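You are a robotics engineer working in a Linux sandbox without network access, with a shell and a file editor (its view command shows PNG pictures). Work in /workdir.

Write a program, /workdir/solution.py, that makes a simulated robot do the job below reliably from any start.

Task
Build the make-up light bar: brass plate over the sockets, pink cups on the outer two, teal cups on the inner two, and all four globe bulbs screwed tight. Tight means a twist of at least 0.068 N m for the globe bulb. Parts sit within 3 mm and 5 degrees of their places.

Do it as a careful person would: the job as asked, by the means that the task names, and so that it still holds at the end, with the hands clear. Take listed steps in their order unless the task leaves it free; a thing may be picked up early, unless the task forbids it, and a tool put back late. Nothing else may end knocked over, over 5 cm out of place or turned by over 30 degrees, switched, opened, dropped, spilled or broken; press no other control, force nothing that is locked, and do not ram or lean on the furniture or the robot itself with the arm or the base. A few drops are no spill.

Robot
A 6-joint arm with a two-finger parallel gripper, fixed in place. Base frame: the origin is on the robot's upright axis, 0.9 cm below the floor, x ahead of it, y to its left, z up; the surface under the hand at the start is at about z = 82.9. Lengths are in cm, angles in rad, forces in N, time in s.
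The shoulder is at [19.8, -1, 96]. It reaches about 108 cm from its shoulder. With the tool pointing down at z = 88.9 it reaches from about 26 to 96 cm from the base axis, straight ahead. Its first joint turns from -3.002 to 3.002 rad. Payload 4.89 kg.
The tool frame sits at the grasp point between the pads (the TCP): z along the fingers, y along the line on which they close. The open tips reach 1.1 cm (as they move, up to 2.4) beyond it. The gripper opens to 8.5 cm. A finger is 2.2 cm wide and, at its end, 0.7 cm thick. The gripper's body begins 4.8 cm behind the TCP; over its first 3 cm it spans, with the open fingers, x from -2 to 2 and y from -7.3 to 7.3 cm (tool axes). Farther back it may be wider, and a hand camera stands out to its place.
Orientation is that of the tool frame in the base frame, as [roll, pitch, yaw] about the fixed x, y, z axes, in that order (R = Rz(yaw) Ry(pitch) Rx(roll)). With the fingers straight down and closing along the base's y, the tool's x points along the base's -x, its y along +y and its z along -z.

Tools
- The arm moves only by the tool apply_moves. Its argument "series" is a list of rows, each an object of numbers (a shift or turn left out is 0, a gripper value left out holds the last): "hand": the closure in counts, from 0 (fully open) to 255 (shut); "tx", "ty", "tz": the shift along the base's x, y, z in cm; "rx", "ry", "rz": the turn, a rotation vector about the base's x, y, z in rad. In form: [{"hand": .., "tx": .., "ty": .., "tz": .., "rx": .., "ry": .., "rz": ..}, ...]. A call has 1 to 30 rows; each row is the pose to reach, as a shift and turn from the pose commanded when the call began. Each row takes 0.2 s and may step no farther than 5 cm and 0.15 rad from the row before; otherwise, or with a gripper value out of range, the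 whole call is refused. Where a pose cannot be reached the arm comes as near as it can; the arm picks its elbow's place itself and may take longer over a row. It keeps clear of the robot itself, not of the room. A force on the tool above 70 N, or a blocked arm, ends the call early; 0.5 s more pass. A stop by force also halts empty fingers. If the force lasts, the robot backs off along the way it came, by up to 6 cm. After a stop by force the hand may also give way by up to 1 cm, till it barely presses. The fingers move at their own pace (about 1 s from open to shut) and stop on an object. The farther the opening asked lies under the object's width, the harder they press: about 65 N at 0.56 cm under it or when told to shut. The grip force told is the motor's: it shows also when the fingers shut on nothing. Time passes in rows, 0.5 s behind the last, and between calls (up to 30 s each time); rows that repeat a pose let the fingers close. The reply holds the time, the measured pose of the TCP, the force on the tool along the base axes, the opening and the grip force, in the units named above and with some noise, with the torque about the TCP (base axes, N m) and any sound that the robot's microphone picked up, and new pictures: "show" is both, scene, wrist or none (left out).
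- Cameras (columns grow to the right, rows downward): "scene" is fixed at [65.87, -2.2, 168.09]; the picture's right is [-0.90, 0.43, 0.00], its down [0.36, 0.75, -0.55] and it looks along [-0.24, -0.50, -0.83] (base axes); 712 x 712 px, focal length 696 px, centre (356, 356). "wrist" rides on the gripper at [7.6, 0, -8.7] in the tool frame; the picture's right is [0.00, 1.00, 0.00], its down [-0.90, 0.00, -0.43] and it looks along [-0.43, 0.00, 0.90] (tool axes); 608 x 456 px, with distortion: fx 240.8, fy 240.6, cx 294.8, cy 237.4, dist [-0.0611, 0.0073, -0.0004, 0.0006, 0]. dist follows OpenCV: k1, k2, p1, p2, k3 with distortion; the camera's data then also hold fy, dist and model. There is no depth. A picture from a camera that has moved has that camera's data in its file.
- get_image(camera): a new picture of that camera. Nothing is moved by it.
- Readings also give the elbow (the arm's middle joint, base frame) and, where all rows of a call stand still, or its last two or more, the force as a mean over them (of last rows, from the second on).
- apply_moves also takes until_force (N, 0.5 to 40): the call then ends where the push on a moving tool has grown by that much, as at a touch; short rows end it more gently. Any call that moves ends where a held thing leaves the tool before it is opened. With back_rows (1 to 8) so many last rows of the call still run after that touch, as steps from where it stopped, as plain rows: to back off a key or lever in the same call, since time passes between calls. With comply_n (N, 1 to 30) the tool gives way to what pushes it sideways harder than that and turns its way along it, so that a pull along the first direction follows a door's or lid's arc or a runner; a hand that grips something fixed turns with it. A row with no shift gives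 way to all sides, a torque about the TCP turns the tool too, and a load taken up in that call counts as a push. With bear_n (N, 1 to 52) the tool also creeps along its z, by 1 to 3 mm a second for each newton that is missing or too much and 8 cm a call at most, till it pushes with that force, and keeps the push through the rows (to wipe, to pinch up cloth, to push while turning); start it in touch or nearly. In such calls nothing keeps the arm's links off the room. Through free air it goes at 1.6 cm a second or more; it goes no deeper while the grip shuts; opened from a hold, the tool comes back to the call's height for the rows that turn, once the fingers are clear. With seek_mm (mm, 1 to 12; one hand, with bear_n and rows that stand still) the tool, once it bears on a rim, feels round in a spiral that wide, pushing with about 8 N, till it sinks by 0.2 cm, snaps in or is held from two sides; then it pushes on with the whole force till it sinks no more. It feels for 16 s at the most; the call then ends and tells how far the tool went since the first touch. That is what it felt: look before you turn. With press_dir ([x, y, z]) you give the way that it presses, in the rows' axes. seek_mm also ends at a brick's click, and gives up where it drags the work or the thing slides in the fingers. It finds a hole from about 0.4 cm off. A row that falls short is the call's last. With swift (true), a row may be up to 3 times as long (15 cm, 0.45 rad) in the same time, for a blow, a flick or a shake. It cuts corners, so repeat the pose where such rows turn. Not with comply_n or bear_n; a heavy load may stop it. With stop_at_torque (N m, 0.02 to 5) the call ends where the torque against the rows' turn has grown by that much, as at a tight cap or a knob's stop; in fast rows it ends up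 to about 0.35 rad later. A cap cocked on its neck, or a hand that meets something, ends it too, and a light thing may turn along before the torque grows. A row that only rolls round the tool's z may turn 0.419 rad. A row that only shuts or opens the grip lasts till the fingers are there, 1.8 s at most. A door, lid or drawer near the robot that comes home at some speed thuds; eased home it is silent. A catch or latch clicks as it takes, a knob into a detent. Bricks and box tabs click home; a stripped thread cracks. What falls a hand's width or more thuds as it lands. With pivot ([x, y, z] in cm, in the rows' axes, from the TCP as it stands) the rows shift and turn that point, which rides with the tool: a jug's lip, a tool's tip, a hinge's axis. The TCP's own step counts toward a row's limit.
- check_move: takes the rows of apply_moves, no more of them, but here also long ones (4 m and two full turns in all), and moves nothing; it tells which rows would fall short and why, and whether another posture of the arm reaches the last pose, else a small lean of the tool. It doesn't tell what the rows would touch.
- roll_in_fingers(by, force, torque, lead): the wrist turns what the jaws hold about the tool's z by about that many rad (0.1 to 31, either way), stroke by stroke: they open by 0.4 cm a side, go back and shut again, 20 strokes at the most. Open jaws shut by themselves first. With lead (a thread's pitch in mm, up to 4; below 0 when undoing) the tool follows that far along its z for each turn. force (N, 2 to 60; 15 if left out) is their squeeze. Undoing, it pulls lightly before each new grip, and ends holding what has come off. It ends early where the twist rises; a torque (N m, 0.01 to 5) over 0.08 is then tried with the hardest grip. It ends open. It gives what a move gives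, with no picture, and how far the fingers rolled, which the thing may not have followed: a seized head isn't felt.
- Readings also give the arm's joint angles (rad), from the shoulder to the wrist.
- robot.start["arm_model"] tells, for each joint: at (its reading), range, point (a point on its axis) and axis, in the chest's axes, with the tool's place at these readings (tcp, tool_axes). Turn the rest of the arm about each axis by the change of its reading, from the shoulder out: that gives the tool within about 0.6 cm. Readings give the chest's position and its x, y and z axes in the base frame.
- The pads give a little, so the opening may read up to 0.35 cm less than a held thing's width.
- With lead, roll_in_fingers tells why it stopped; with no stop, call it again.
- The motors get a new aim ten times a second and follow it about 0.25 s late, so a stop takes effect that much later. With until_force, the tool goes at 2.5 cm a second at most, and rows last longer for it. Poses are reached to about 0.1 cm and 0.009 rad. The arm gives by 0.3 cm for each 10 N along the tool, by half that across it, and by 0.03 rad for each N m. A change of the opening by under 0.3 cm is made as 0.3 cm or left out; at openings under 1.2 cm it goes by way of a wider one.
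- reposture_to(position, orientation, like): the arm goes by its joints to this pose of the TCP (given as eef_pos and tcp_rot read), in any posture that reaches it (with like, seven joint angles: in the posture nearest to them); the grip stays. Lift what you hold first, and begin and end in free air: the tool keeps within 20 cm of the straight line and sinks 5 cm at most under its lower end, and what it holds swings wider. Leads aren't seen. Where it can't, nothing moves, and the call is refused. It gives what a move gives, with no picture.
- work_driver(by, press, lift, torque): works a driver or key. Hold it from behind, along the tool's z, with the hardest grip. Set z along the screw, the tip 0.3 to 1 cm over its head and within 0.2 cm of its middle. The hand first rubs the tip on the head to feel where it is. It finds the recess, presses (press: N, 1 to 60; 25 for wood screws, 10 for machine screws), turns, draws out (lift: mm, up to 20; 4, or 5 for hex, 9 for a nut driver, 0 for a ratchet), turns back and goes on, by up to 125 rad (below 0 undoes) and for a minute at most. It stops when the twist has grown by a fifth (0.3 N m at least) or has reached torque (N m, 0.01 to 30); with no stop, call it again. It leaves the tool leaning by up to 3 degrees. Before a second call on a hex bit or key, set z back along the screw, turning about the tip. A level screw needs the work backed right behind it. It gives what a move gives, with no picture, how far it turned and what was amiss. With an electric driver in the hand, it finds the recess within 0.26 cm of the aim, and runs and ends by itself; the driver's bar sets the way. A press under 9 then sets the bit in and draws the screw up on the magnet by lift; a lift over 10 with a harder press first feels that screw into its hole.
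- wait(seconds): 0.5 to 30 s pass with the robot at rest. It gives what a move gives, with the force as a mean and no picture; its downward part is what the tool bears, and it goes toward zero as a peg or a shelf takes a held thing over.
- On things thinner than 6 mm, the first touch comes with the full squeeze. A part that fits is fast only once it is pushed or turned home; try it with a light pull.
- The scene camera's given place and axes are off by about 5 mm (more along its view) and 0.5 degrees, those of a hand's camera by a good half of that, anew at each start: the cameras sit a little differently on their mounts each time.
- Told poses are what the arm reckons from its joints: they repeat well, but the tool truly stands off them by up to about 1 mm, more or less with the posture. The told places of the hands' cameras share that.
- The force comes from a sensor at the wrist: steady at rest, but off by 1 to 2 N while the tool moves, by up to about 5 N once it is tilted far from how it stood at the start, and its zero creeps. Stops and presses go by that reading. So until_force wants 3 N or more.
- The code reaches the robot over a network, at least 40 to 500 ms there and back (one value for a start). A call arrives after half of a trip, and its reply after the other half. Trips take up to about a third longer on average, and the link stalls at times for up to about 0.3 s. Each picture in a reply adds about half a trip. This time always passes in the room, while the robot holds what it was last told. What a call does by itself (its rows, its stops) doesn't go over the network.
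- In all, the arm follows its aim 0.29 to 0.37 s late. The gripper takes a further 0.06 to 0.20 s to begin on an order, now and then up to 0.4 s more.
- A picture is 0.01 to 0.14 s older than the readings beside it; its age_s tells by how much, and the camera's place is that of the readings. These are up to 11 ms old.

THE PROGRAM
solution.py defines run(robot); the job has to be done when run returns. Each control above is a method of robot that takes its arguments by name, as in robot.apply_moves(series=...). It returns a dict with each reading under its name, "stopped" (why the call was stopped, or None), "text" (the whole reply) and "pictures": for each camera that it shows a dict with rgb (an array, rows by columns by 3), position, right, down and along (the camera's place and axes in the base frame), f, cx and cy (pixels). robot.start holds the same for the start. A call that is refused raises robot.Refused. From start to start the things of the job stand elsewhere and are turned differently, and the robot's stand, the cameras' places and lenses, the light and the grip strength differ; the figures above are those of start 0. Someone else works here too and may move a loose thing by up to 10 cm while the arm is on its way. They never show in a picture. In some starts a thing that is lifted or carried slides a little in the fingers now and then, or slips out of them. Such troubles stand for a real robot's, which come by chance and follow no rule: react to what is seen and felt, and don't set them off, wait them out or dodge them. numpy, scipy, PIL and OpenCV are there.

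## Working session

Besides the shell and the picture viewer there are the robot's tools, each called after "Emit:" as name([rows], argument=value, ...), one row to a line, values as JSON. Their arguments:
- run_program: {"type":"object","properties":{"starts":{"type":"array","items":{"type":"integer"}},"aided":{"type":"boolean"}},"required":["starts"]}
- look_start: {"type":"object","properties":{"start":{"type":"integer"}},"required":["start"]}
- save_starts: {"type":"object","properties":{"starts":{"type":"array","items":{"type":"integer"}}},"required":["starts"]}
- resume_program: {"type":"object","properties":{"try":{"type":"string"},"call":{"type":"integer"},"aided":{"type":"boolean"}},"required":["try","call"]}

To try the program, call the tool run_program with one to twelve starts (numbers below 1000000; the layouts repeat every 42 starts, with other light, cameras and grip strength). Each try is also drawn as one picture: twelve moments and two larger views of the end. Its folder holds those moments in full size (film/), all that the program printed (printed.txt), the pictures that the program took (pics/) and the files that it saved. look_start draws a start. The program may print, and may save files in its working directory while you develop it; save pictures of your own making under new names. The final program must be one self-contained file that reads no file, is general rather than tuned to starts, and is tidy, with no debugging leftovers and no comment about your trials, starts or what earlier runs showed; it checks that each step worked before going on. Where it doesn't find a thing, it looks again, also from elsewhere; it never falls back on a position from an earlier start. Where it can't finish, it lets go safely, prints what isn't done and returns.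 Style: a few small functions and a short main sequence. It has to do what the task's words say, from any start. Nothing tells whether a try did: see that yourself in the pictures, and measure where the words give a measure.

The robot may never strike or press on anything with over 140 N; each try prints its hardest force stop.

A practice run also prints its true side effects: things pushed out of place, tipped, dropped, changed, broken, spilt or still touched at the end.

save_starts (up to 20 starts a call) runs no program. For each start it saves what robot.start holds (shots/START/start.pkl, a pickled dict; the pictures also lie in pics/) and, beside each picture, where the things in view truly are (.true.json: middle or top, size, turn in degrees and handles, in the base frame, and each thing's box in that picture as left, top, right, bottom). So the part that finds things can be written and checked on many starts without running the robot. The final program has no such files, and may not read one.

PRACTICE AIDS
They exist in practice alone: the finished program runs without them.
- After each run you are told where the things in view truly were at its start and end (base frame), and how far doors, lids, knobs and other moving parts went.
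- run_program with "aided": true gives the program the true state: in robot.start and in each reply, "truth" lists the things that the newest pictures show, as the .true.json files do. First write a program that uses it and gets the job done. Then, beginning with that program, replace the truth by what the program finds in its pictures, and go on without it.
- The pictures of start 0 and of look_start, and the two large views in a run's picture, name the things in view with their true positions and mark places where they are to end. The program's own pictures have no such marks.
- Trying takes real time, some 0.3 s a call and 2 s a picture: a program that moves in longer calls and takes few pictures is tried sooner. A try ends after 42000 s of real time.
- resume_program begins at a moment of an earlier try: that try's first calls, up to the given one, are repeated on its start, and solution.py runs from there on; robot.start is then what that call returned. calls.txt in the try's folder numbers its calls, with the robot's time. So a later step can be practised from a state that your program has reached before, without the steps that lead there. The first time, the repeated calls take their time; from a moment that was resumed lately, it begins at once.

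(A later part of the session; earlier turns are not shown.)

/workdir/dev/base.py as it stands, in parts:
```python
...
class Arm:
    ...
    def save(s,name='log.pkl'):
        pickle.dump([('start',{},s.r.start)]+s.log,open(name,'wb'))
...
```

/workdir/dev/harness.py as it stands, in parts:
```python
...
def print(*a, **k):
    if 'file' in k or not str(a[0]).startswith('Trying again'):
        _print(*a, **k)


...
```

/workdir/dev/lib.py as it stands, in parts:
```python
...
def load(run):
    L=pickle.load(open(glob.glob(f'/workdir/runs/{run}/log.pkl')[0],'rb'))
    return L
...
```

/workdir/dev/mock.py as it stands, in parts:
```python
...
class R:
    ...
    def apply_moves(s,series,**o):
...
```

View /workdir/runs/052_start1036/film.png

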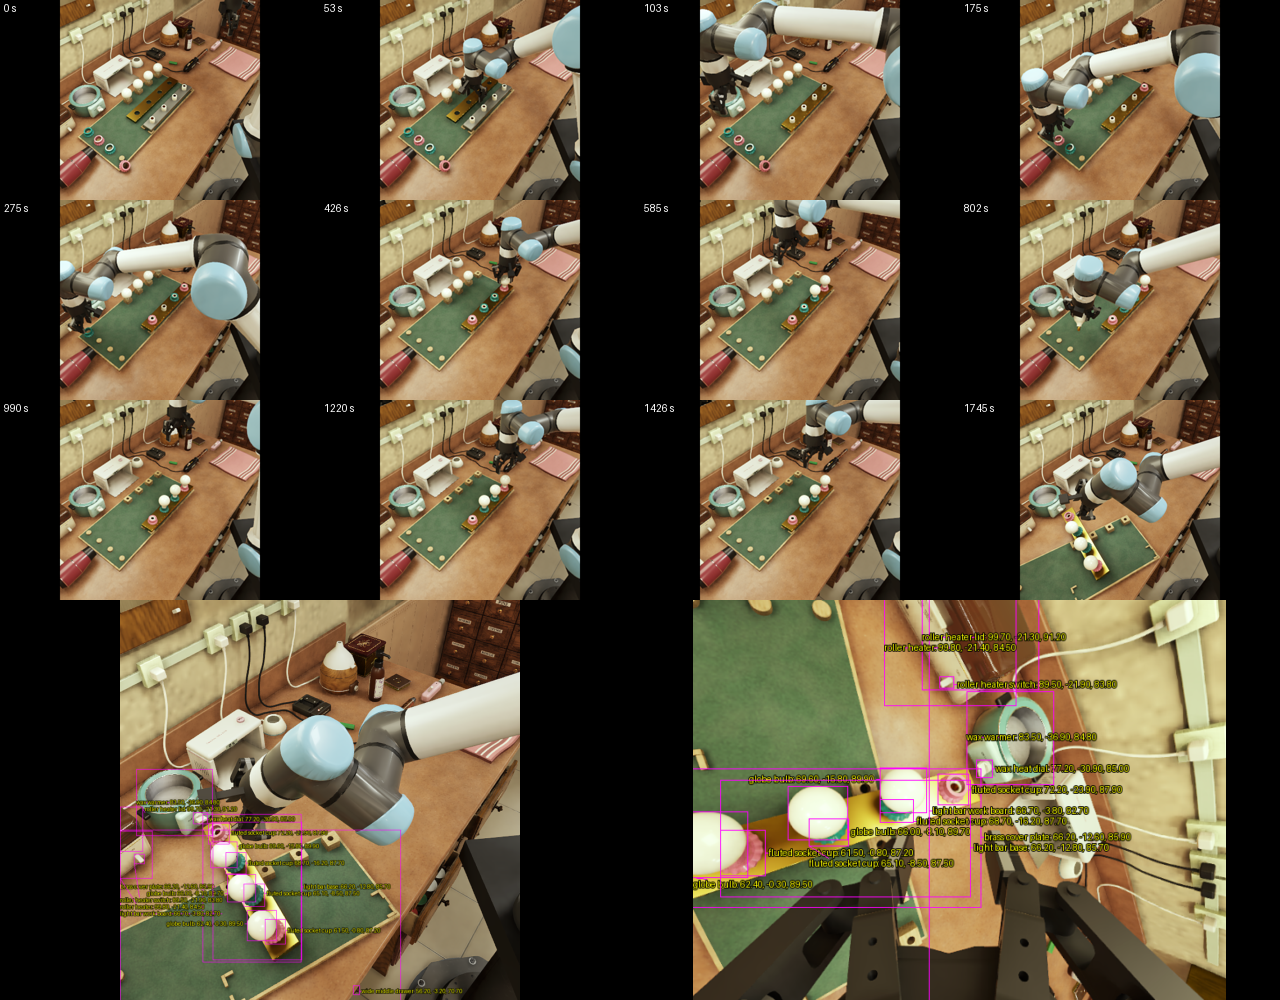

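```bash
cd /workdir && ls runs/052_start1036 runs/052_start1036/film; ls runs/052_start1036/pics | wc -l; sed -n 330,440p runs/052_start1036/calls.txt | cut -c1-120; cat dev/harness.py; cat dev/mkdev.sh
```

```text
runs/052_start1036:
calls.txt
film
film.png
pics
printed.txt
solution.py

runs/052_start1036/film:
00_0s.png
01_53s.png
02_103s.png
03_175s.png
04_275s.png
05_426s.png
06_585s.png
07_802s.png
08_990s.png
09_1220s.png
10_1426s.png
11_1745s.png
524
330 621.6 s check_move
331 625.1 s apply_moves
332 625.3 s check_move
333 628.5 s apply_moves
334 632.0 s apply_moves
335 634.3 s apply_moves
336 634.5 s check_move
337 638.0 s apply_moves
338 638.2 s check_move
339 639.7 s apply_moves
340 640.7 s check_move
341 644.2 s apply_moves
342 644.5 s check_move
343 647.6 s apply_moves
344 651.1 s apply_moves
345 653.5 s apply_moves
346 653.6 s check_move
347 657.2 s apply_moves
348 659.5 s apply_moves
349 659.6 s check_move
350 661.9 s apply_moves
351 662.1 s check_move
352 663.7 s apply_moves
353 664.4 s check_move
354 665.4 s apply_moves
355 666.7 s apply_moves
356 670.8 s apply_moves
357 673.8 s apply_moves
358 675.5 s apply_moves
359 676.8 s apply_moves
360 678.0 s apply_moves
361 679.7 s apply_moves
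362 681.0 s apply_moves
363 683.3 s apply_moves
364 685.8 s apply_moves
365 687.5 s apply_moves
366 689.8 s apply_moves
367 690.8 s apply_moves
368 691.7 s apply_moves
369 691.8 s check_move
370 693.6 s apply_moves
371 693.8 s check_move
372 695.3 s apply_moves
373 696.2 s check_move
374 699.8 s apply_moves
375 700.0 s check_move
376 703.1 s apply_moves
377 706.6 s apply_moves
378 709.1 s apply_moves
379 709.3 s check_move
380 712.8 s apply_moves
381 713.0 s check_move
382 714.5 s apply_moves
383 715.5 s check_move
384 719.0 s apply_moves
385 719.2 s check_move
386 722.4 s apply_moves
387 725.9 s apply_moves
388 728.1 s apply_moves
389 728.3 s check_move
390 731.8 s apply_moves
391 734.4 s apply_moves
392 734.6 s check_move
393 736.9 s apply_moves
394 737.1 s check_move
395 738.7 s apply_moves
396 739.5 s check_move
397 740.6 s apply_moves
398 744.3 s apply_moves
399 750.7 s apply_moves
400 752.8 s apply_moves
401 755.2 s apply_moves
402 756.3 s apply_moves
403 757.2 s apply_moves
404 757.4 s check_move
405 761.5 s apply_moves
406 761.7 s check_move
407 763.2 s apply_moves
408 764.1 s check_move
409 767.6 s apply_moves
410 767.9 s check_move
411 771.0 s apply_moves
412 774.5 s apply_moves
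413 776.8 s apply_moves
414 776.9 s check_move
415 780.5 s apply_moves
416 782.5 s apply_moves
417 782.6 s check_move
418 784.5 s apply_moves
419 784.8 s check_move
420 786.3 s apply_moves
421 787.2 s check_move
422 788.1 s apply_moves
423 789.2 s apply_moves
424 791.1 s apply_moves
425 793.9 s apply_moves
426 795.6 s apply_moves
427 796.9 s apply_moves
428 798.5 s apply_moves
429 802.4 s apply_moves
430 807.5 s apply_moves
431 809.0 s apply_moves
432 811.3 s apply_moves
433 812.5 s apply_moves
434 813.4 s apply_moves
435 813.5 s check_move
436 817.4 s apply_moves
437 817.6 s check_move
438 819.2 s apply_moves
439 820.1 s check_move
440 823.6 s apply_moves


import pickle, traceback, time
np.set_printoptions(precision=2, suppress=True, linewidth=200)
LOG = []
DEV = dict(screw=(0, 1, 2, 3), drop={}, only=None)
CTX = dict(bench=None, stack=[], count={})


class Spy:
    def __init__(self, robot):
        self._r = robot; self.start = robot.start; self.Refused = robot.Refused
        LOG.append(('start', {}, robot.start)); self.n = 0

    def __getattr__(self, name):
        def call(**k):
            if name == 'apply_moves':
                inject(k)
            r = getattr(self._r, name)(**k)
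            if CTX.pop('resync', False):
                r = self._r.apply_moves(series=[{'tz': 0.0}] * 3)
                if r['gripper_force'] < 5 or True:
                    CTX['arm'].reply = r; CTX['arm'].aim = CTX['arm'].tool
                    LOG.append((name, k, r))
                    raise Trouble('dropped')
            q = dict(r)
            q['pictures'] = {c: {**p, 'rgb': cv2.imencode('.png', p['rgb'])[1]} for c, p in (r.get('pictures') or {}).items()}
            LOG.append((name, k, q))
            if r.get('stopped') and ('until_force' not in k and 'stop_at_torque' not in k or 'left' in str(r.get('stopped'))):
                note('STOP', r['stopped'][:90], kit(r['eef_pos']))
            if r.get('sound') or 'thud' in r.get('text', '') or 'crack' in r.get('text', ''):
                note('SOUND', r.get('sound'), r['text'][-120:])
            if 'seek_mm' in k:
                note('SEEK', r['text'][-160:])
            return r
        return call


DROP_RNG = np.random.default_rng()


def inject(k):
    rows = k['series']; arm = CTX['arm']; key = CTX.get('key')
    if CTX['stack'][-1:] != ['carry'] or CTX['stack'][-2] != 'seat' or DEV['drop'].get(key, 0) <= 0 or np.hypot(rows[-1]['tx'], rows[-1]['ty']) < 4:
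        return
    DEV['drop'][key] -= 1
    w = arm.reply['width']
    if key[0] != 'brass plate' and DROP_RNG.random() < DEV.get('late', .3):
        d = 8 * level(CTX['bench'].across)
        rows += [{**rows[-1], 'tx': rows[-1]['tx'] + d[0] * f, 'ty': rows[-1]['ty'] + d[1] * f} for f in (.25, .5, .75, 1)]
        j = len(rows) - int(DROP_RNG.integers(1, 4))
    else:
        j = int(DROP_RNG.integers(0, max(len(rows) - 1, 1)))
    rows += [dict(rows[-1]) for _ in range(3)]
    if DEV.get('late', .3) and len(rows) < 29:
        pass
    del rows[30:]
    for i, row in enumerate(rows):
        if i >= j:
            row['hand'] = 255 * (1 - (w + (1.2 if w < 4 else .5) if i < j + 3 else w - .4) / 8.5)
    note('INJECT', key, j, len(rows) - 3)
    CTX['resync'] = True


def note(*a):
    with open('notes.txt', 'a') as f:
        print(len(LOG) - 1, next((l[2]['clock'] for l in LOG[::-1] if 'clock' in l[2]), 0), *a, file=f)


def kit(p):
    b = CTX['bench']
    return np.array(p) if b is None else b.bar.inverse().point(p) + [0, 9, SOCKET_TOP]


def newest_truth():
    return next((l[2]['truth'] for l in LOG[::-1] if l[2].get('truth') and l[2].get('pictures')), [])


def true_err(outline, pose):
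    name, up = ('plate', .75) if outline is plate_outline else ('socket cup', 1.0) if outline is cup_outline else ('globe', 1.45)
    T = [t for t in newest_truth() if name in t['name']]
    if not T:
        return None
    t = min(T, key=lambda t: np.linalg.norm(np.array(t['centre']) - pose.position))
    return (pose.position - up * pose.axes[:, 2] - t['centre']).round(2), t['tilt']


def traced(name, after=None, before=None):
    f = globals()[name]

    def g(*a, **k):
        CTX['stack'].append(name)
        CTX['count'][name] = CTX['count'].get(name, 0) + 1
        try:
            if before and before(*a, **k):
                return None
            r = f(*a, **k)
            if after:
                after(r, *a, **k)
            return r
        except Trouble as t:
            note('TROUBLE in', name, t)
            raise
        finally:
            CTX['stack'].pop()
    globals()[name] = g


def after_fit(r, views, outline, guess, reach, along=None):
    where = CTX['stack'][-2] if len(CTX['stack']) > 1 else ''
    outline = getattr(outline, 'outline', outline)
    if outline is socket_outline or where == 'locate':
        return
    pose, q = r
    LOG.append(('fit', dict(tag=where, mount=CTX['arm'].mount, n=len(views), guess=(guess.position, guess.axes)), dict(position=pose.position, axes=pose.axes, quality=q)))
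    if where != 'survey' and (where != 'with_stem' or q > .45):
        d = CTX['arm'].tool.axes.T @ (pose.position - guess.position) if where == 'in_hand' else kit(pose.position)
        note(' ', where, 'q %.2f' % q, d, 'tilt %.1f' % np.degrees(pose.tilt()), 'err', true_err(outline, pose))


def before_install(bench, part, socket):
    CTX['bench'] = bench; CTX['key'] = (part.name, socket)
    note('== install', part.name, socket)


def after_in_hand(r, arm, part, held, view):
    if r is not held:
        note('  SLID', r.position - held.position, Rotation.from_matrix(r.axes @ held.axes.T).as_rotvec())


def before_search(bench, part, near):
    if part in bench.look_first:
        bench.arm.send(np.zeros(6), 1, show='both')
        note('TRUTH', [(t['name'][:5], kit(t['centre']).round(1).tolist(), t['tilt']) for t in newest_truth() if part.name[-3:] in t['name']])


traced('fit', after_fit)
traced('locate', lambda r, b, *a: after_fit(r, *a))
traced('set_down', lambda r, b, part, held, tool: note('  SETDOWN', kit((b.arm.tool @ held).position), b.arm.reply['width']))
traced('pull_clear', lambda r, b, p: note('  PULLED', kit(b.arm.tool.position), b.arm.reply['contact_force']))
traced('approach', lambda r, arm, tool, o: r or note('  BUMP', kit(tool.position), 'short', kit(arm.tool.position) - kit(tool.position), 'lean %.2f' % (np.pi - tool.tilt()), 'head %.0f' % np.degrees(wrap(tool.heading() - CTX['bench'].bar.heading()))))
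traced('survey', lambda r, b, v, part, c: note('  survey', part.name, [kit(p.position).round(1).tolist() for p in r]))
traced('inspect')
traced('sits', lambda r, *a: note('  sits ->', r))
traced('with_stem')
traced('search', None, before_search)
traced('calibrate', lambda r, arm, bar: note('calib', arm.mount.round(3).tolist(), r.position, r.position - bar.position))
traced('sight_sockets', lambda r, *a: note('sightings', len(r)))
traced('in_hand', after_in_hand)
traced('install', None, before_install)
traced('pick', lambda r, b, part, pose, tool: note('  picked', b.arm.reply['width'], b.arm.reply['gripper_force'], r.position, 'lean %.2f' % (np.pi - b.arm.tool.tilt()), 'slant %.2f' % (np.pi - r.tilt()), 'head %.0f' % np.degrees(wrap(b.arm.tool.heading() - b.bar.heading()))))
traced('seat', lambda r, b, part, held, k: note('  seated', (b.arm.tool @ held).position - b.place_of(part, k).position, b.arm.reply['contact_force']))
traced('carry')
traced('twist', lambda r, arm, angle, rate, limit: (r[1] or rate < .1) and note('  twist %.3f' % r[0], r[1], rate, arm.reply['torque'][2], arm.reply['contact_force']))
traced('turn_till_tight', lambda r, arm, first: note('  tight', r, arm.reply['torque']))
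traced('screw')
_complete = complete


def complete(bench, step, *a):
    if step is screw and a[0] not in DEV['screw'] or step is install and (DEV['only'] and a[0].name not in DEV['only'] or any(k is a[0] and apart(p.position, bench.place_of(*a).position) < 1 for k, p in bench.placed)):
        return
    try:
        _complete(bench, step, *a)
    except Trouble as t:
        if not DEV['drop'] or a[0] is PLATE:
            raise
        print('FAILED', getattr(a[0], 'name', ''), a[-1], t)
        bench.rise()


def drops(plate, cup, bulb):
    DEV['screw'] = ()
    DEV['drop'] = {('brass plate', None): plate, **{(c, k): cup for c in ('pink cup', 'teal cup') for k in range(4)}, **{('bulb', k): bulb for k in range(4)}}


_Arm = Arm


def Arm(robot):
    CTX['arm'] = _Arm(robot)
    return CTX['arm']


_run = run
_print = print


def print(*a, **k):
    if 'file' in k or not str(a[0]).startswith('Trying again'):
        _print(*a, **k)


def run(robot):
    try:
        _run(Spy(robot))
    except Exception:
        note(traceback.format_exc())
        print(traceback.format_exc()[-300:])
    pickle.dump(LOG, open('log.pkl', 'wb'))


def resumed(robot, mount, bar, heading, green=(.3, .42, .3)):
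    """A bench for a try that is resumed (aided)."""
    robot.start.setdefault('arm_model', {'point': [[6., 0, 0]]})
    arm = Arm(Spy(robot)); arm.mount = np.array(mount)
    b = Bench.__new__(Bench)
    global find_bar, calibrate
    find_bar = lambda arm: (None, np.array(green, np.float32))
    calibrate = lambda arm, r: Pose(bar, turn(np.radians(heading + 180) * UP))
    b.__init__(arm); CTX['bench'] = b
    b.holders = [b.bar.point([x, -18.2, 1.3]) for x in (9.2, 1.2, -6.8, -14.8)]
    return b


def know(b):
    b.rise()
    v = b.arm.view_of(b.bar.point([5, -6, -SOCKET_TOP]), (3, 0, 28))
    c = v.colour(plane_grid(b.bar.point([10, -9, -SOCKET_TOP]), 12, .5)); b.green = np.median(c[greenest(c, .45)], 0)
    b.arm.send(np.zeros(6), 1, show='both')
    for part, k, name in [(PLATE, None, 'plate')] + [(c, k, 'socket cup') for k, c in enumerate((PINK, TEAL, TEAL, PINK))] + [(BULB, k, 'globe') for k in range(4)]:
        p = b.place_of(part, k)
        if any(name in t['name'] and apart(np.array(t['centre']), p.position) < .6 for t in newest_truth()):
            b.placed.append((part, p))


def experiment(f):
    def run(robot):
        try:
            f(robot)
        except Exception:
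            note(traceback.format_exc()); print(traceback.format_exc()[-300:])
        pickle.dump(LOG, open('log.pkl', 'wb'))
    return run


def truth_of(name):
    CTX['arm'].send(np.zeros(6), 1, show='both')
    T = [t for t in newest_truth() if name in t['name']]
    note('TRUTH', [(kit(t['centre']).round(1).tolist(), t['tilt']) for t in T])
    return T


def carry_on(*a):
    @experiment
    def go(robot):
        global Bench, Arm
        b = resumed(robot, *a); know(b)
        b.loose[BULB] = [Pose(np.array(t['centre']) + 1.45 * UP) for t in newest_truth() if 'globe' in t['name'] and kit(t['centre'])[1] < -8]
        for part in CUPS + (BULB,):
            b.look_first[part] = b.spot(0, -9)
        Bench = lambda arm: b
        Arm = lambda robot: b.arm
        _run(b.arm.robot)
    return go
#!/bin/bash
cd /workdir; cat src/a_head.py src/b_view.py src/c_arm.py src/d_task.py dev/harness.py > solution.py; for x in "$@"; do echo "$x" >> solution.py; done; python -m py_compile solution.py
```

```bash
cd /workdir && cat runs/052_start1036/printed.txt | tail -15; cat dev/calls.py; ls runs/052_start1036/pics | head -5; python - <<'E'
import json,glob
fs=sorted(glob.glob('runs/052_start1036/pics/*.json'))
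print(len(fs)); print(json.load(open(fs[5])))
E
bash dev/mkdev.sh
```

```text
Trying again: something is in the way round the bulb.
Trying again: no bulb is to be seen.
Trying again: no bulb is to be seen.
Trying again: no bulb is to be seen.
Trying again: no bulb is to be seen.
Trying again: no bulb is to be seen.
Trying again: no bulb is to be seen.
Trying again: the hand did not get where it was sent.
Trying again: the bulb is not in the fingers.
Stopped: this step does not work out. Not done: the bulb in socket 4, tightening bulb 4.
from lib import *
np.set_printoptions(precision=1)
L=load(sys.argv[1])
for i in range(int(sys.argv[2]),min(len(L),int(sys.argv[3]))):
    n,k,r=L[i]
    if n=='apply_moves':
        e=k['series'][-1]
        print(i,r['clock'],len(k['series']),np.array([e.get(a,0) for a in ('tx','ty','tz')]),'->',np.array(r['eef_pos']),'lean %.2f'%(np.pi-toolof(r).tilt()),r['width'],r['gripper_force'],r['contact_force'],(r['stopped'] or '')[:70], np.array(r['joint angles']) if len(sys.argv)>4 else '')
000_scene.json
000_scene.png
000_wrist.json
000_wrist.png
003_wrist.json
262
{'position': [35.85, -33.21, 103.35], 'right': [0.6994, 0.7147, 0.0008], 'down': [0.6458, -0.6325, 0.4276], 'along': [0.3062, -0.2986, -0.904], 'f': 240.8, 'cx': 294.8, 'cy': 237.4, 'fy': 240.6, 'dist': [-0.0611, 0.0073, -0.0004, 0.0006, 0], 'model': 'radial', 'age_s': 0.018}
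```

Emit:
run_program(starts=[1036], aided=true)

```text
start 1036: the program ran to its end; ended at 1015 s after 520 calls; force stops 0; side effects: none; picture: runs/053_start1036/film.png
truly, at the start (base frame, cm): brass cover plate middle [51.6, -37.1, 83.0], turned -134.0 degrees; fluted socket cup middle [65.8, -3.0, 83.0], turned -125.0 degrees; fluted socket cup middle [72.0, -11.0, 83.2], turned -134.0 degrees; fluted socket cup middle [81.5, -20.1, 83.2], turned -134.0 degrees; fluted socket cup middle [76.7, -15.5, 83.2], turned -134.0 degrees; globe bulb middle [64.6, -36.8, 86.6], turned -134.0 degrees; globe bulb middle [59.0, -42.6, 86.6], turned -134.0 degrees; globe bulb middle [53.5, -48.4, 86.6], turned -134.0 degrees; globe bulb middle [48.0, -54.2, 86.6], turned -134.0 degrees; curling wand switch middle [30.3, -58.0, 85.5], turned to -0.0 degrees (shut 0.0, open 50.0); curling wand middle [23.7, -65.5, 82.9], turned -134.0 degrees; lavender oil bottle pump middle [25.7, -79.2, 96.7], slid to -0.0 (shut 0.0, open 1.4); rose face cloth middle [-0.4, -61.6, 81.3], its own corners [[-1.8, -79.0, 81.3], [16.5, -63.6, 81.3], [1.1, -45.0, 81.3], [-17.2, -60.5, 81.3]], 100% lying open; lavender oil bottle middle [26.1, -79.6, 87.7], turned -134.0 degrees; rechargeable cell middle [37.8, -65.3, 81.9], turned -114.0 degrees; diffuser button middle [31.7, -82.9, 83.1], slid to -0.0 (shut 0.0, open 0.3)
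truly, at the end (base frame, cm): brass cover plate middle [45.1, -30.9, 84.0], turned -134.0 degrees; fluted socket cup middle [36.2, -40.1, 85.7], turned -139.0 degrees; fluted socket cup middle [42.1, -33.9, 85.7], turned -161.0 degrees; fluted socket cup middle [48.0, -27.7, 85.7], turned -156.0 degrees; fluted socket cup middle [53.9, -21.6, 85.7], turned -156.0 degrees; globe bulb middle [53.9, -21.6, 89.0], turned -137.0 degrees; globe bulb middle [48.0, -27.8, 89.0], turned -127.0 degrees; globe bulb middle [42.1, -33.9, 89.0], turned -118.0 degrees; globe bulb middle [36.2, -40.0, 89.0], turned -118.0 degrees; light bar base middle [45.1, -30.8, 84.5], turned -134.0 degrees; light bar work board middle [58.3, -30.1, 82.7], turned -134.0 degrees; wax heat dial middle [77.2, -30.9, 85.0], turned to 0.0 degrees (shut 0.0, open 140.0); wide middle drawer middle [56.2, -3.2, 70.7], slid to 0.0 (shut 0.0, open 24.0); wax warmer middle [83.5, -36.9, 84.8], turned -134.0 degrees; nail lamp button middle [67.4, -58.2, 91.9], slid to -0.0 (shut 0.0, open 0.3); roller heater switch middle [89.5, -21.9, 83.8], turned to -0.0 degrees (shut 0.0, open 50.0)
truly, parts that move: curling wand switch turns from 0 (shut) to 50 (open) degrees: -0 at the start, -0 to -0 on the way, -0 at the end; lavender oil bottle pump slides from 0 (shut) to 14 (open) mm: -0 at the start, -0 to -0 on the way, -0 at the end; diffuser button slides from 0 (shut) to 3 (open) mm: -0 at the start, -0 to -0 on the way, -0 at the end; sprung minus contact slides from 0 (shut) to 4 (open) mm: -0 at the start, -0 to -0 on the way, -0 at the end; nail lamp button slides from 0 (shut) to 3 (open) mm: -0 at the start, -0 to -0 on the way, -0 at the end; wax heat dial turns from 0 (shut) to 140 (open) degrees: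 0 at the start, 0 to 0 on the way, 0 at the end; roller drawer slides from 0 (shut) to 240 (open) mm: 0 at the start, 0 to 0 on the way, 0 at the end; wide middle drawer slides from 0 (shut) to 240 (open) mm: 0 at the start, 0 to 0 on the way, 0 at the end
The light bar is built.
```

```bash
cd /workdir && cp final_candidate_3.py solution.py; awk '/install bulb 0/{f=1} f' runs/053_start1036/notes.txt | grep -v "twist\|GLOBE" | cut -c1-200; diff <(cut -d' ' -f1,4 runs/052_start1036/calls.txt) <(cut -d' ' -f1,4 runs/053_start1036/calls.txt) | head -5; sed -n 1p runs/052_start1036/calls.txt; paste <(sed -n '100p;200p;250p;300p;310p;320p' runs/052_start1036/calls.txt) <(sed -n '100p;200p;250p;300p;310p;320p' runs/053_start1036/calls.txt)
```

```text
314 461.2 == install bulb 0
326 465.6   survey bulb [[1.2, -9.3, 5.6], [9.4, -9.4, 5.5], [-6.8, -9.3, 5.6], [-15.0, -9.4, 5.4]]
332 472.3   inspect q 1.39 [-14.74  -9.24   5.71] tilt 0.0 err (array([-0.04,  0.02, -0.09]), 0)
339 484.6   picked 4.97 11.7 [-0.03 -0.    0.51] lean 0.25 slant 0.25 head 74
344 490.1   in_hand q 0.96 [-0.13 -0.01  0.07] tilt 0.5 err (array([ 0.07, -0.11, -0.08]), 1)
345 490.1   with_stem q 0.64 [-12.7    0.87  11.12] tilt 1.2 err (array([ 0.06, -0.12, -0.08]), 1)
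347 494.9   seated [0.01 0.01 0.05] [1.1, -0.4, 1.3]
356 504.4   sits q 1.35 [-12.76   8.99   8.89] tilt 0.0 err (array([-0.03, -0.04, -0.11]), 0)
357 504.4   sits q 1.35 [-12.76   8.99   8.89] tilt 0.0 err (array([-0.03, -0.04, -0.11]), 0)
357 504.4   sits -> True
363 509.7   inspect q 1.36 [-12.78   8.99   8.88] tilt 0.0 err (array([-0.04, -0.05, -0.12]), 0)
392 592.2   tight True [-0.03, 0.0, 0.27]
401 602.2   inspect q 1.35 [-12.73   9.02   8.2 ] tilt 0.0 err (array([-0.03,  0.01,  0.01]), 0)
402 602.2 == install bulb 1
413 606.0   survey bulb [[1.3, -9.4, 5.4], [9.5, -9.5, 5.3], [-6.8, -9.4, 5.4]]
419 612.1   inspect q 1.39 [-6.74 -9.25  5.69] tilt 0.0 err (array([-0.  , -0.02, -0.11]), 0)
426 624.5   picked 4.97 13.2 [-0.02 -0.    0.46] lean 0.25 slant 0.25 head 74
431 630.0   in_hand q 1.02 [-0.12 -0.03  0.04] tilt 0.6 err (array([ 0.08, -0.06, -0.02]), 1)
432 630.0   with_stem q 0.64 [-4.23  0.92 11.18] tilt 0.9 err (array([ 0.07, -0.07, -0.02]), 1)
434 634.6   seated [ 0.02 -0.02  0.09] [1.6, -0.5, 0.4]
443 644.0   sits q 1.42 [-4.27  8.99  8.96] tilt 0.0 err (array([-0.05, -0.07, -0.04]), 0)
444 644.0   sits q 1.42 [-4.27  8.99  8.97] tilt 0.0 err (array([-0.05, -0.07, -0.03]), 0)
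444 644.0   sits -> True
450 649.1   inspect q 1.42 [-4.26  9.    8.96] tilt 0.0 err (array([-0.05, -0.06, -0.04]), 0)
479 729.4   tight True [-0.04, 0.15, 0.27]
488 739.4   inspect q 1.42 [-4.27  8.98  8.17] tilt 0.0 err (array([-0.04, -0.07, -0.03]), 0)
489 739.4 == install bulb 2
501 743.1   survey bulb [[1.2, -9.4, 5.6], [9.4, -9.4, 5.5]]
507 749.5   inspect q 1.41 [ 1.22 -9.26  5.72] tilt 0.0 err (array([ 0.02, -0.05, -0.08]), 0)
514 761.9   picked 4.97 12.9 [0.05 0.   0.47] lean 0.24 slant 0.24 head 84
519 767.4   in_hand q 1.09 [-0.06 -0.02  0.02] tilt 0.7 err (array([ 0.05, -0.13, -0.03]), 1)
520 767.4   with_stem q 0.61 [ 4.24  0.91 11.17] tilt 0.8 err (array([ 0.05, -0.14, -0.03]), 1)
522 772.2   seated [ 0.02 -0.03  0.07] [1.9, -0.4, 0.1]
531 781.7   sits q 1.36 [4.23 8.97 9.01] tilt 0.0 err (array([-0.04, -0.04,  0.01]), 0)
532 781.7   sits q 1.36 [4.23 8.97 9.01] tilt 0.0 err (array([-0.04, -0.04,  0.01]), 0)
532 781.7   sits -> True
538 786.8   inspect q 1.39 [4.24 8.97 8.98] tilt 0.0 err (array([-0.03, -0.04, -0.01]), 0)
567 865.8   tight True [0.0, 0.15, 0.29]
576 875.8   inspect q 1.37 [4.22 8.96 8.2 ] tilt 0.0 err (array([-0.04, -0.05, -0.  ]), 0)
577 875.8 == install bulb 3
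589 879.5   survey bulb [[9.3, -9.4, 5.5]]
595 886.1   inspect q 1.39 [ 9.23 -9.23  5.71] tilt 0.0 err (array([-0.05, -0.04, -0.09]), 0)
602 898.2   picked 4.97 13.1 [ 0.06 -0.    0.54] lean 0.25 slant 0.24 head 94
607 903.7   in_hand q 1.10 [-0.17  0.    0.07] tilt 0.7 err (array([ 0.17, -0.19, -0.05]), 1)
608 903.7   with_stem q 0.61 [12.74  0.76 11.15] tilt 1.7 err (array([ 0.14, -0.18, -0.05]), 1)
610 908.4   seated [ 0.05 -0.02  0.07] [1.7, -0.1, 0.1]
619 917.8   sits q 1.28 [12.77  8.94  8.97] tilt 0.0 err (array([-0.02, -0.06, -0.03]), 0)
620 917.8   sits q 1.28 [12.77  8.94  8.98] tilt 0.0 err (array([-0.02, -0.06, -0.02]), 0)
620 917.8   sits -> True
626 923.0   inspect q 1.32 [12.75  8.91  8.92] tilt 0.0 err (array([-0.01, -0.1 , -0.08]), 0)
654 999.8   tight True [-0.07, 0.2, 0.28]
663 1009.7   inspect q 1.28 [12.77  8.93  8.18] tilt 0.0 err (array([-0.02, -0.07, -0.02]), 0)
72c72
< 72 check_move
---
> 72 apply_moves
74c74
1 2.1 s apply_moves
100 197.0 s check_move	100 196.5 s check_move
200 358.0 s apply_moves	200 389.0 s apply_moves
250 464.9 s apply_moves	250 470.6 s apply_moves
300 577.3 s check_move	300 570.0 s apply_moves
310 589.6 s check_move	310 598.3 s check_move
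320 608.6 s apply_moves	320 610.6 s check_move
```

```bash
cd /workdir && cat > dev/sheet.py <<'E'
import sys,glob,json,os
from PIL import Image, ImageDraw
run,t0,t1=sys.argv[1],float(sys.argv[2]),float(sys.argv[3])
step=int(sys.argv[4]) if len(sys.argv)>4 else 1
calls=[l.split() for l in open(f'runs/{run}/calls.txt')]
moves=[c for c in calls if c[3]!='check_move']
fs=sorted(glob.glob(f'runs/{run}/pics/*wrist.png'))
sel=[]
for f in fs:
    i=int(os.path.basename(f).split('_')[0])
    if 0<i<=len(moves) and t0<=float(moves[i-1][1])<=t1: sel.append((f,i,moves[i-1]))
sel=sel[::step]
print(len(sel),len(moves),fs[-1])
W,H=380,285; C=5
im=Image.new('RGB',(W*C,H*((len(sel)+C-1)//C)))
for k,(f,i,c) in enumerate(sel):
    p=Image.open(f).resize((W,H)); d=ImageDraw.Draw(p); d.rectangle([0,0,150,12],fill='black'); d.text((2,0),f'pic {i} call {c[0]} t {c[1]}',fill='yellow')
    im.paste(p,((k%C)*W,(k//C)*H))
im.save('pics/sheet.png')
E
python dev/sheet.py 052_start1036 570 745; sed -n 296,330p runs/052_start1036/calls.txt | tr '\n' ';'
```

```text
10 721 runs/052_start1036/pics/994_wrist.png
296 573.9 s apply_moves;297 574.9 s apply_moves;298 575.0 s check_move;299 577.1 s apply_moves;300 577.3 s check_move;301 578.9 s apply_moves;302 580.5 s apply_moves;303 580.6 s check_move;304 582.5 s apply_moves;305 584.9 s apply_moves;306 585.1 s check_move;307 587.0 s apply_moves;308 587.2 s check_move;309 588.7 s apply_moves;310 589.6 s check_move;311 590.5 s apply_moves;312 591.9 s apply_moves;313 596.2 s apply_moves;314 599.1 s apply_moves;315 600.9 s apply_moves;316 602.2 s apply_moves;317 603.3 s apply_moves;318 605.1 s apply_moves;319 606.4 s apply_moves;320 608.6 s apply_moves;321 611.2 s apply_moves;322 612.9 s apply_moves;323 615.2 s apply_moves;324 616.1 s apply_moves;325 617.1 s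 apply_moves;326 617.2 s check_move;327 619.0 s apply_moves;328 619.1 s check_move;329 620.7 s apply_moves;330 621.6 s check_move;
```

View /workdir/pics/sheet.png

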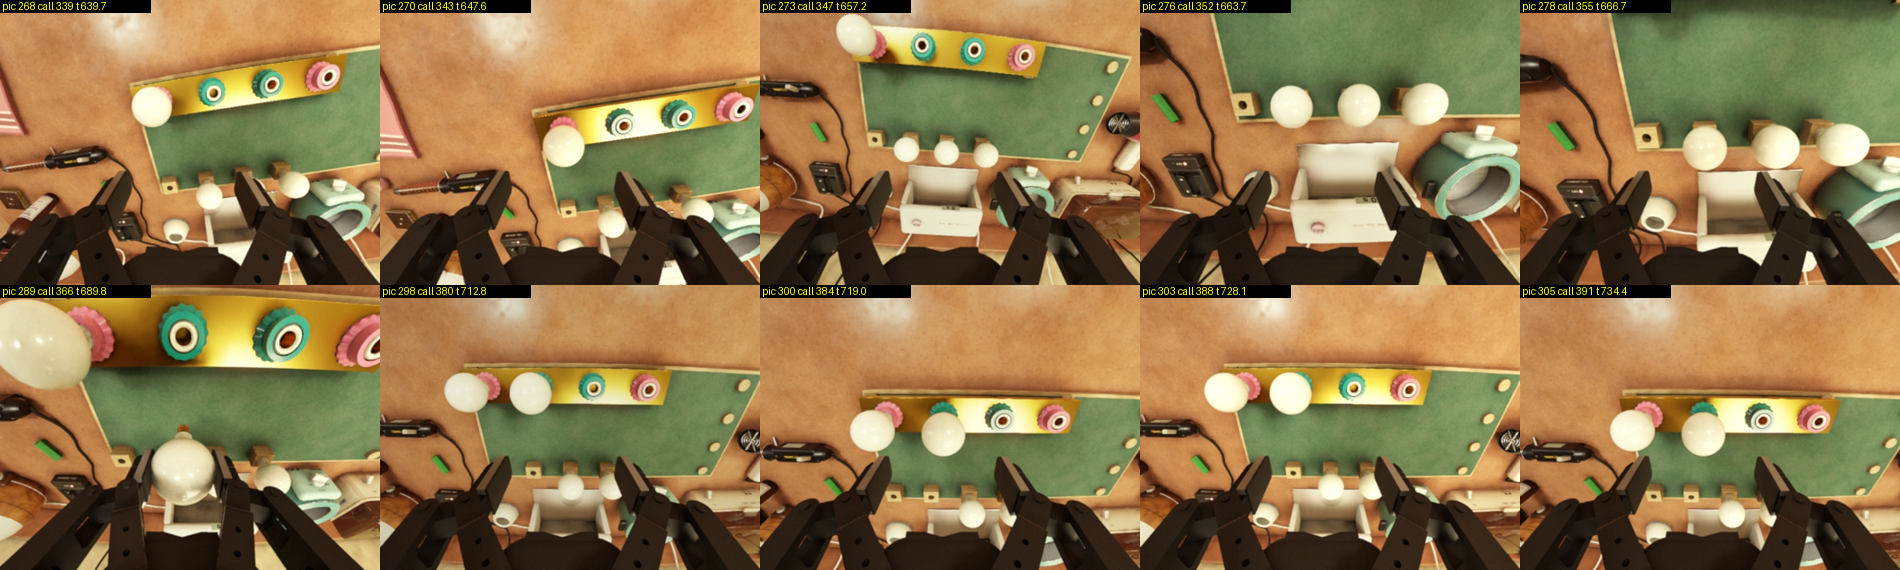

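```bash
cd /workdir && cat > dev/sheet.py <<'E'
import sys,glob,json,os
from PIL import Image, ImageDraw
run,i0,i1=sys.argv[1],int(sys.argv[2]),int(sys.argv[3])
step=int(sys.argv[4]) if len(sys.argv)>4 else 1
fs=sorted(glob.glob(f'runs/{run}/pics/*wrist.png'),key=lambda f:int(os.path.basename(f).split('_')[0]))
sel=[(f,int(os.path.basename(f).split('_')[0])) for f in fs]
sel=[s for s in sel if i0<=s[1]<=i1][::step]
print(len(sel),[s[1] for s in sel])
W,H=380,285; C=5
im=Image.new('RGB',(W*C,H*((len(sel)+C-1)//C)))
for k,(f,i) in enumerate(sel):
    p=Image.open(f).resize((W,H)); d=ImageDraw.Draw(p); d.rectangle([0,0,60,12],fill='black'); d.text((2,0),f'pic {i}',fill='yellow')
    im.paste(p,((k%C)*W,(k//C)*H))
im.save('pics/sheet.png')
E
python dev/sheet.py 052_start1036 306 450
```

```text
29 [342, 344, 347, 351, 353, 363, 372, 374, 376, 379, 382, 384, 386, 389, 393, 396, 398, 408, 417, 419, 421, 424, 427, 429, 431, 435, 438, 441, 443]
```

View /workdir/pics/sheet.png

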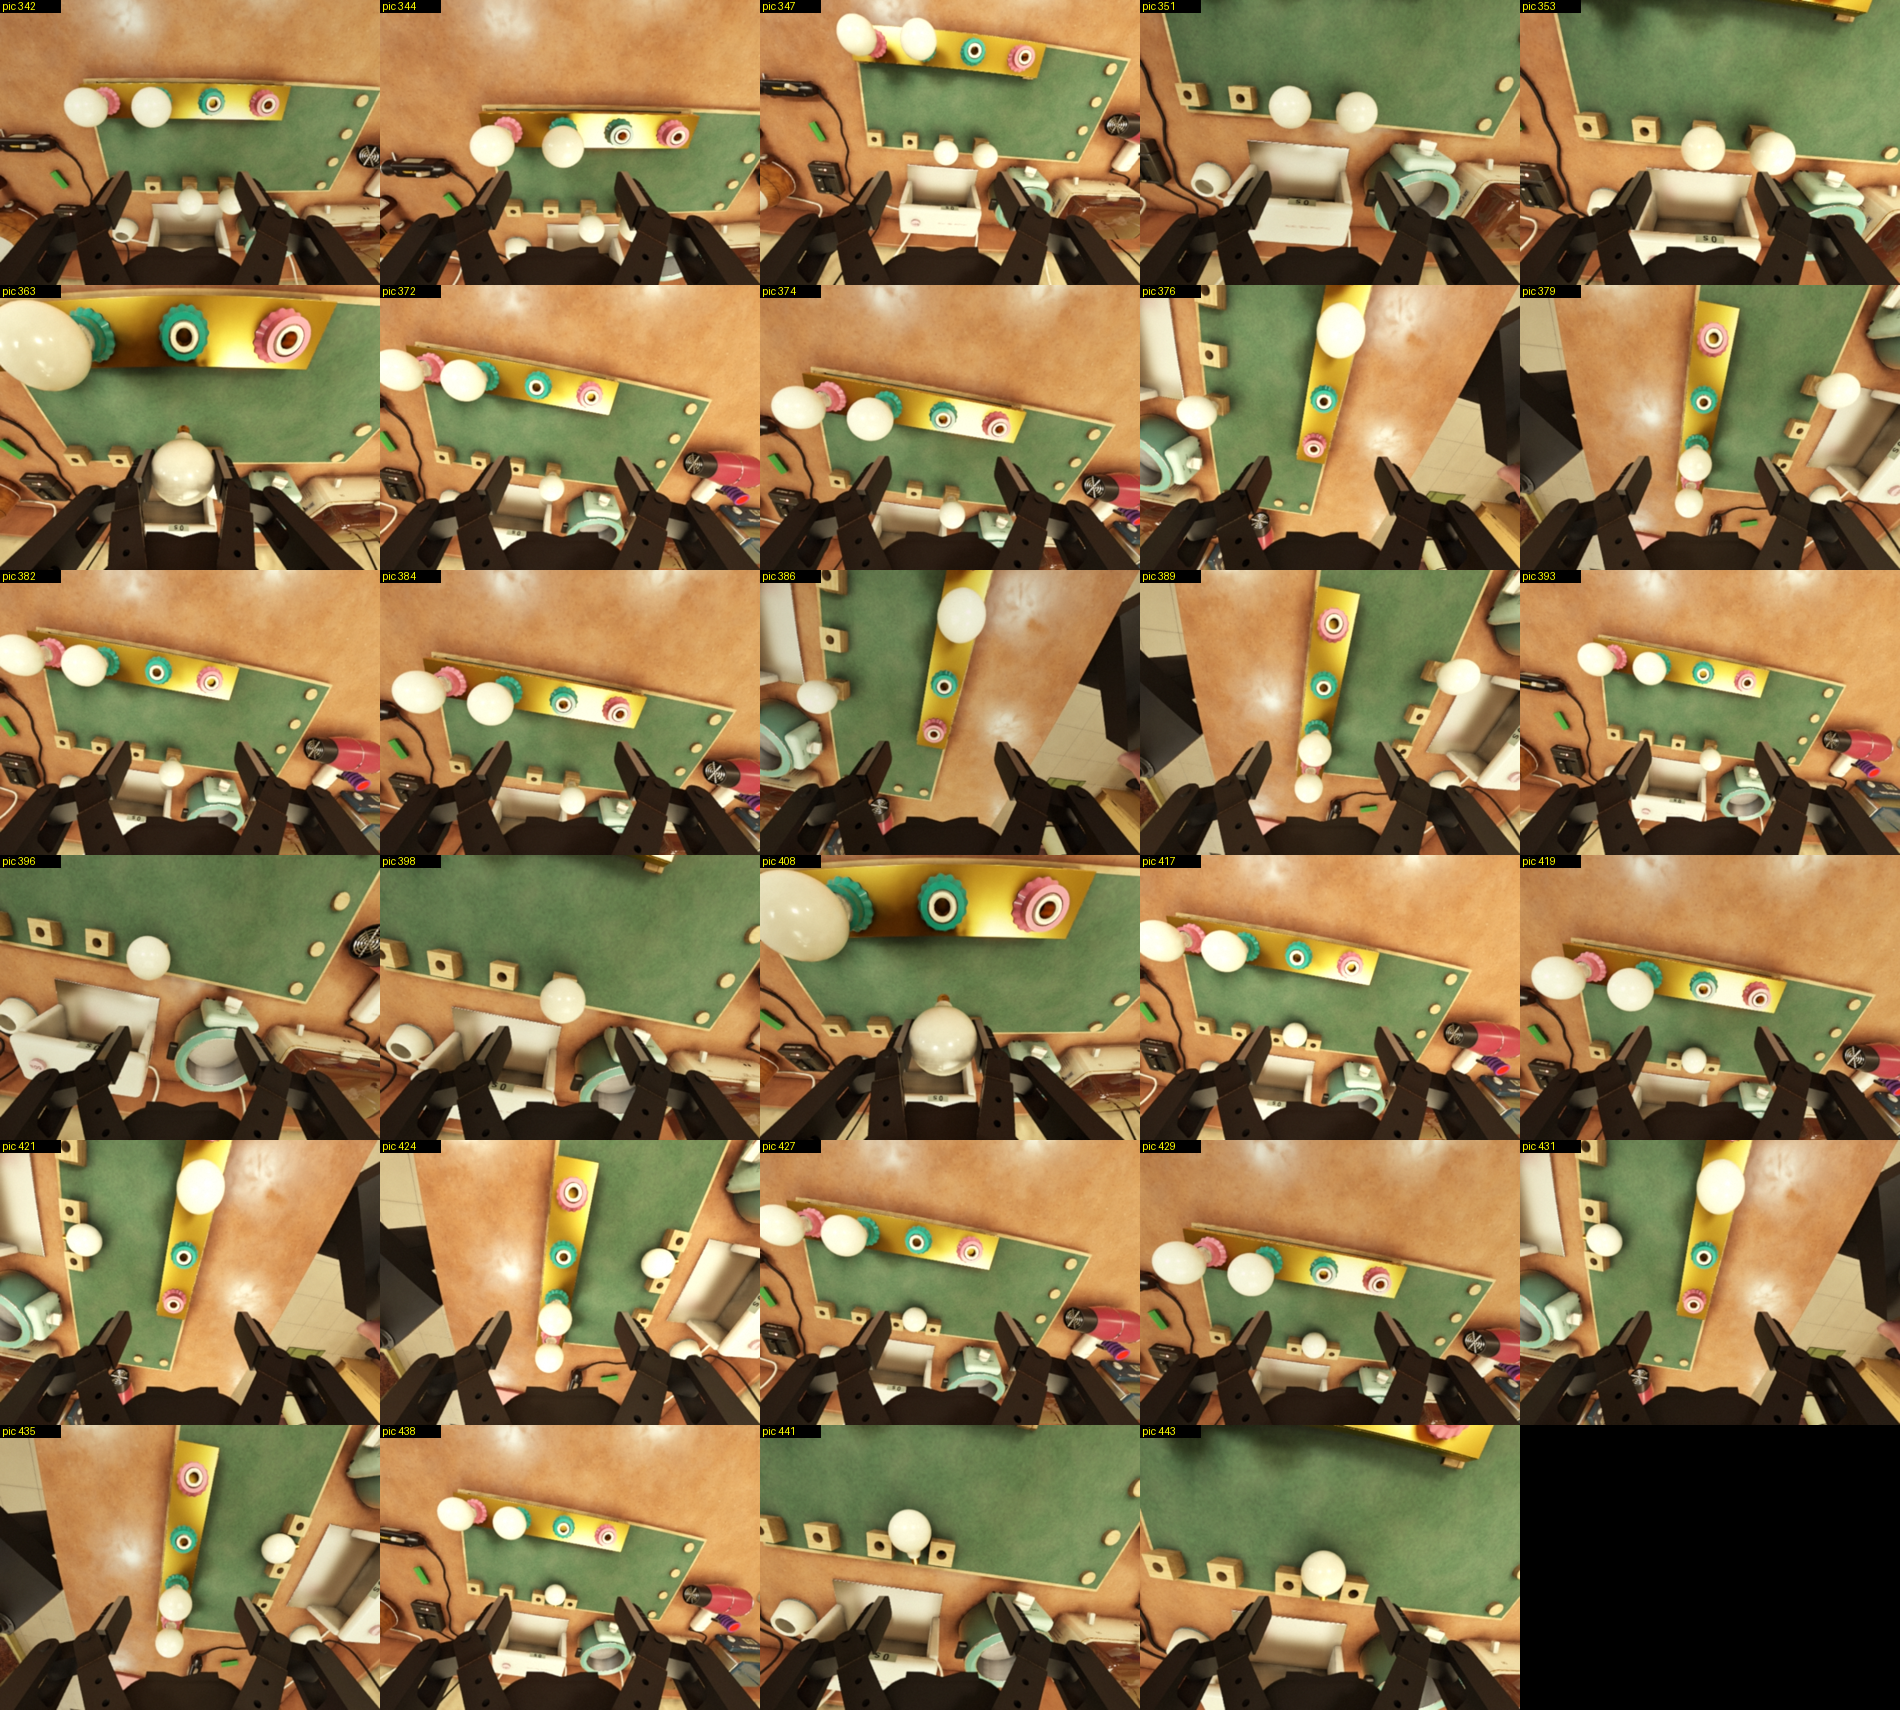

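```bash
cd /workdir && cat > dev/peek.py <<'E'
def run(robot):
    s = robot.start
    print({k: s.get(k) for k in ('clock', 'eef_pos', 'tcp_rot', 'contact_force', 'width', 'gripper_force', 'stopped', 'sound')})
    r = robot.apply_moves(series=[{'tz': 0.0}], show='both')
    print({k: r.get(k) for k in ('eef_pos', 'contact_force', 'width', 'gripper_force')})
    for t in r['truth']:
        if 'globe' in t['name'] or 'socket cup' in t['name']:
            print(t['name'], t['centre'], t.get('tilt'))
E
cp dev/peek.py solution.py
```

```text
(no output)
```

Emit:
resume_program(try="052_start1036", call=320, aided=true)

```text
start 1036: the program ran to its end; ended at 610 s after 1 calls; force stops 0; side effects: bar bulb1 is still touched; picture: runs/054_start1036/film.png
truly, at the start (base frame, cm): brass cover plate middle [51.6, -37.1, 83.0], turned -134.0 degrees; fluted socket cup middle [65.8, -3.0, 83.0], turned -125.0 degrees; fluted socket cup middle [72.0, -11.0, 83.2], turned -134.0 degrees; fluted socket cup middle [81.5, -20.1, 83.2], turned -134.0 degrees; fluted socket cup middle [76.7, -15.5, 83.2], turned -134.0 degrees; globe bulb middle [64.6, -36.8, 86.6], turned -134.0 degrees; globe bulb middle [59.0, -42.6, 86.6], turned -134.0 degrees; globe bulb middle [53.5, -48.4, 86.6], turned -134.0 degrees; globe bulb middle [48.0, -54.2, 86.6], turned -134.0 degrees; curling wand switch middle [30.3, -58.0, 85.5], turned to -0.0 degrees (shut 0.0, open 50.0); curling wand middle [23.7, -65.5, 82.9], turned -134.0 degrees; lavender oil bottle pump middle [25.7, -79.2, 96.7], slid to -0.0 (shut 0.0, open 1.4); rose face cloth middle [-0.4, -61.6, 81.3], its own corners [[-1.8, -79.0, 81.3], [16.5, -63.6, 81.3], [1.1, -45.0, 81.3],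 [-17.2, -60.5, 81.3]], 100% lying open; lavender oil bottle middle [26.1, -79.6, 87.7], turned -134.0 degrees; rechargeable cell middle [37.8, -65.3, 81.9], turned -114.0 degrees; diffuser button middle [31.7, -82.9, 83.1], slid to -0.0 (shut 0.0, open 0.3)
truly, at the end (base frame, cm): brass cover plate middle [45.0, -30.9, 84.0], turned -134.0 degrees; fluted socket cup middle [36.1, -40.1, 85.7], turned -128.0 degrees; fluted socket cup middle [42.0, -34.0, 85.7], turned -157.0 degrees; fluted socket cup middle [47.9, -27.8, 85.7], turned -157.0 degrees; fluted socket cup middle [53.8, -21.7, 85.7], turned -149.0 degrees; globe bulb middle [64.6, -36.8, 86.6], turned -134.0 degrees; globe bulb middle [47.5, -27.4, 91.8], turned -128.0 degrees; globe bulb middle [42.0, -33.9, 89.0], turned -118.0 degrees; globe bulb middle [36.2, -40.1, 89.0], turned -118.0 degrees; light bar base middle [45.0, -30.9, 84.5], turned -134.0 degrees; light bar work board middle [58.2, -30.1, 82.7], turned -134.0 degrees; wax heat dial middle [77.2, -30.9, 85.0], turned to 0.0 degrees (shut 0.0, open 140.0); wide middle drawer middle [56.2, -3.2, 70.7], slid to 0.0 (shut 0.0, open 24.0); nail lamp button middle [67.4, -58.2, 91.9], slid to -0.0 (shut 0.0, open 0.3); nail lamp middle [69.7, -52.8, 86.3], turned -134.0 degrees; wax warmer middle [83.5, -36.9, 84.8], turned -134.0 degrees
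truly, parts that move: curling wand switch turns from 0 (shut) to 50 (open) degrees: -0 at the start, -0 to -0 on the way, -0 at the end; lavender oil bottle pump slides from 0 (shut) to 14 (open) mm: -0 at the start, -0 to -0 on the way, -0 at the end; diffuser button slides from 0 (shut) to 3 (open) mm: -0 at the start, -0 to -0 on the way, -0 at the end; sprung minus contact slides from 0 (shut) to 4 (open) mm: -0 at the start, -0 to -0 on the way, -0 at the end; nail lamp button slides from 0 (shut) to 3 (open) mm: -0 at the start, -0 to -0 on the way, -0 at the end; wax heat dial turns from 0 (shut) to 140 (open) degrees: 0 at the start, 0 to 0 on the way, 0 at the end; roller drawer slides from 0 (shut) to 240 (open) mm: 0 at the start, 0 to 0 on the way, 0 at the end; wide middle drawer slides from 0 (shut) to 240 (open) mm: 0 at the start, 0 to 0 on the way, 0 at the end
{'clock': 608.6, 'eef_pos': [47.77, -27.63, 93.55], 'tcp_rot': [-3.131, 0.257, 2.375], 'contact_force': [1.6, -0.6, 0.0], 'width': 4.97, 'gripper_force': 12.7, 'stopped': None, 'sound': None}
{'eef_pos': [47.79, -27.64, 93.55], 'contact_force': [1.6, -0.5, -0.2], 'width': 4.97, 'gripper_force': 12.5}
fluted socket cup [36.1, -40.1, 85.7] 0
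fluted socket cup [42.0, -34.0, 85.7] 0
fluted socket cup [47.9, -27.8, 85.7] 0
fluted socket cup [53.8, -21.7, 85.7] 0
globe bulb [64.6, -36.8, 86.6] 0
globe bulb [47.5, -27.4, 91.8] 3
globe bulb [42.0, -33.9, 89.0] 0
globe bulb [36.2, -40.1, 89.0] 0
```

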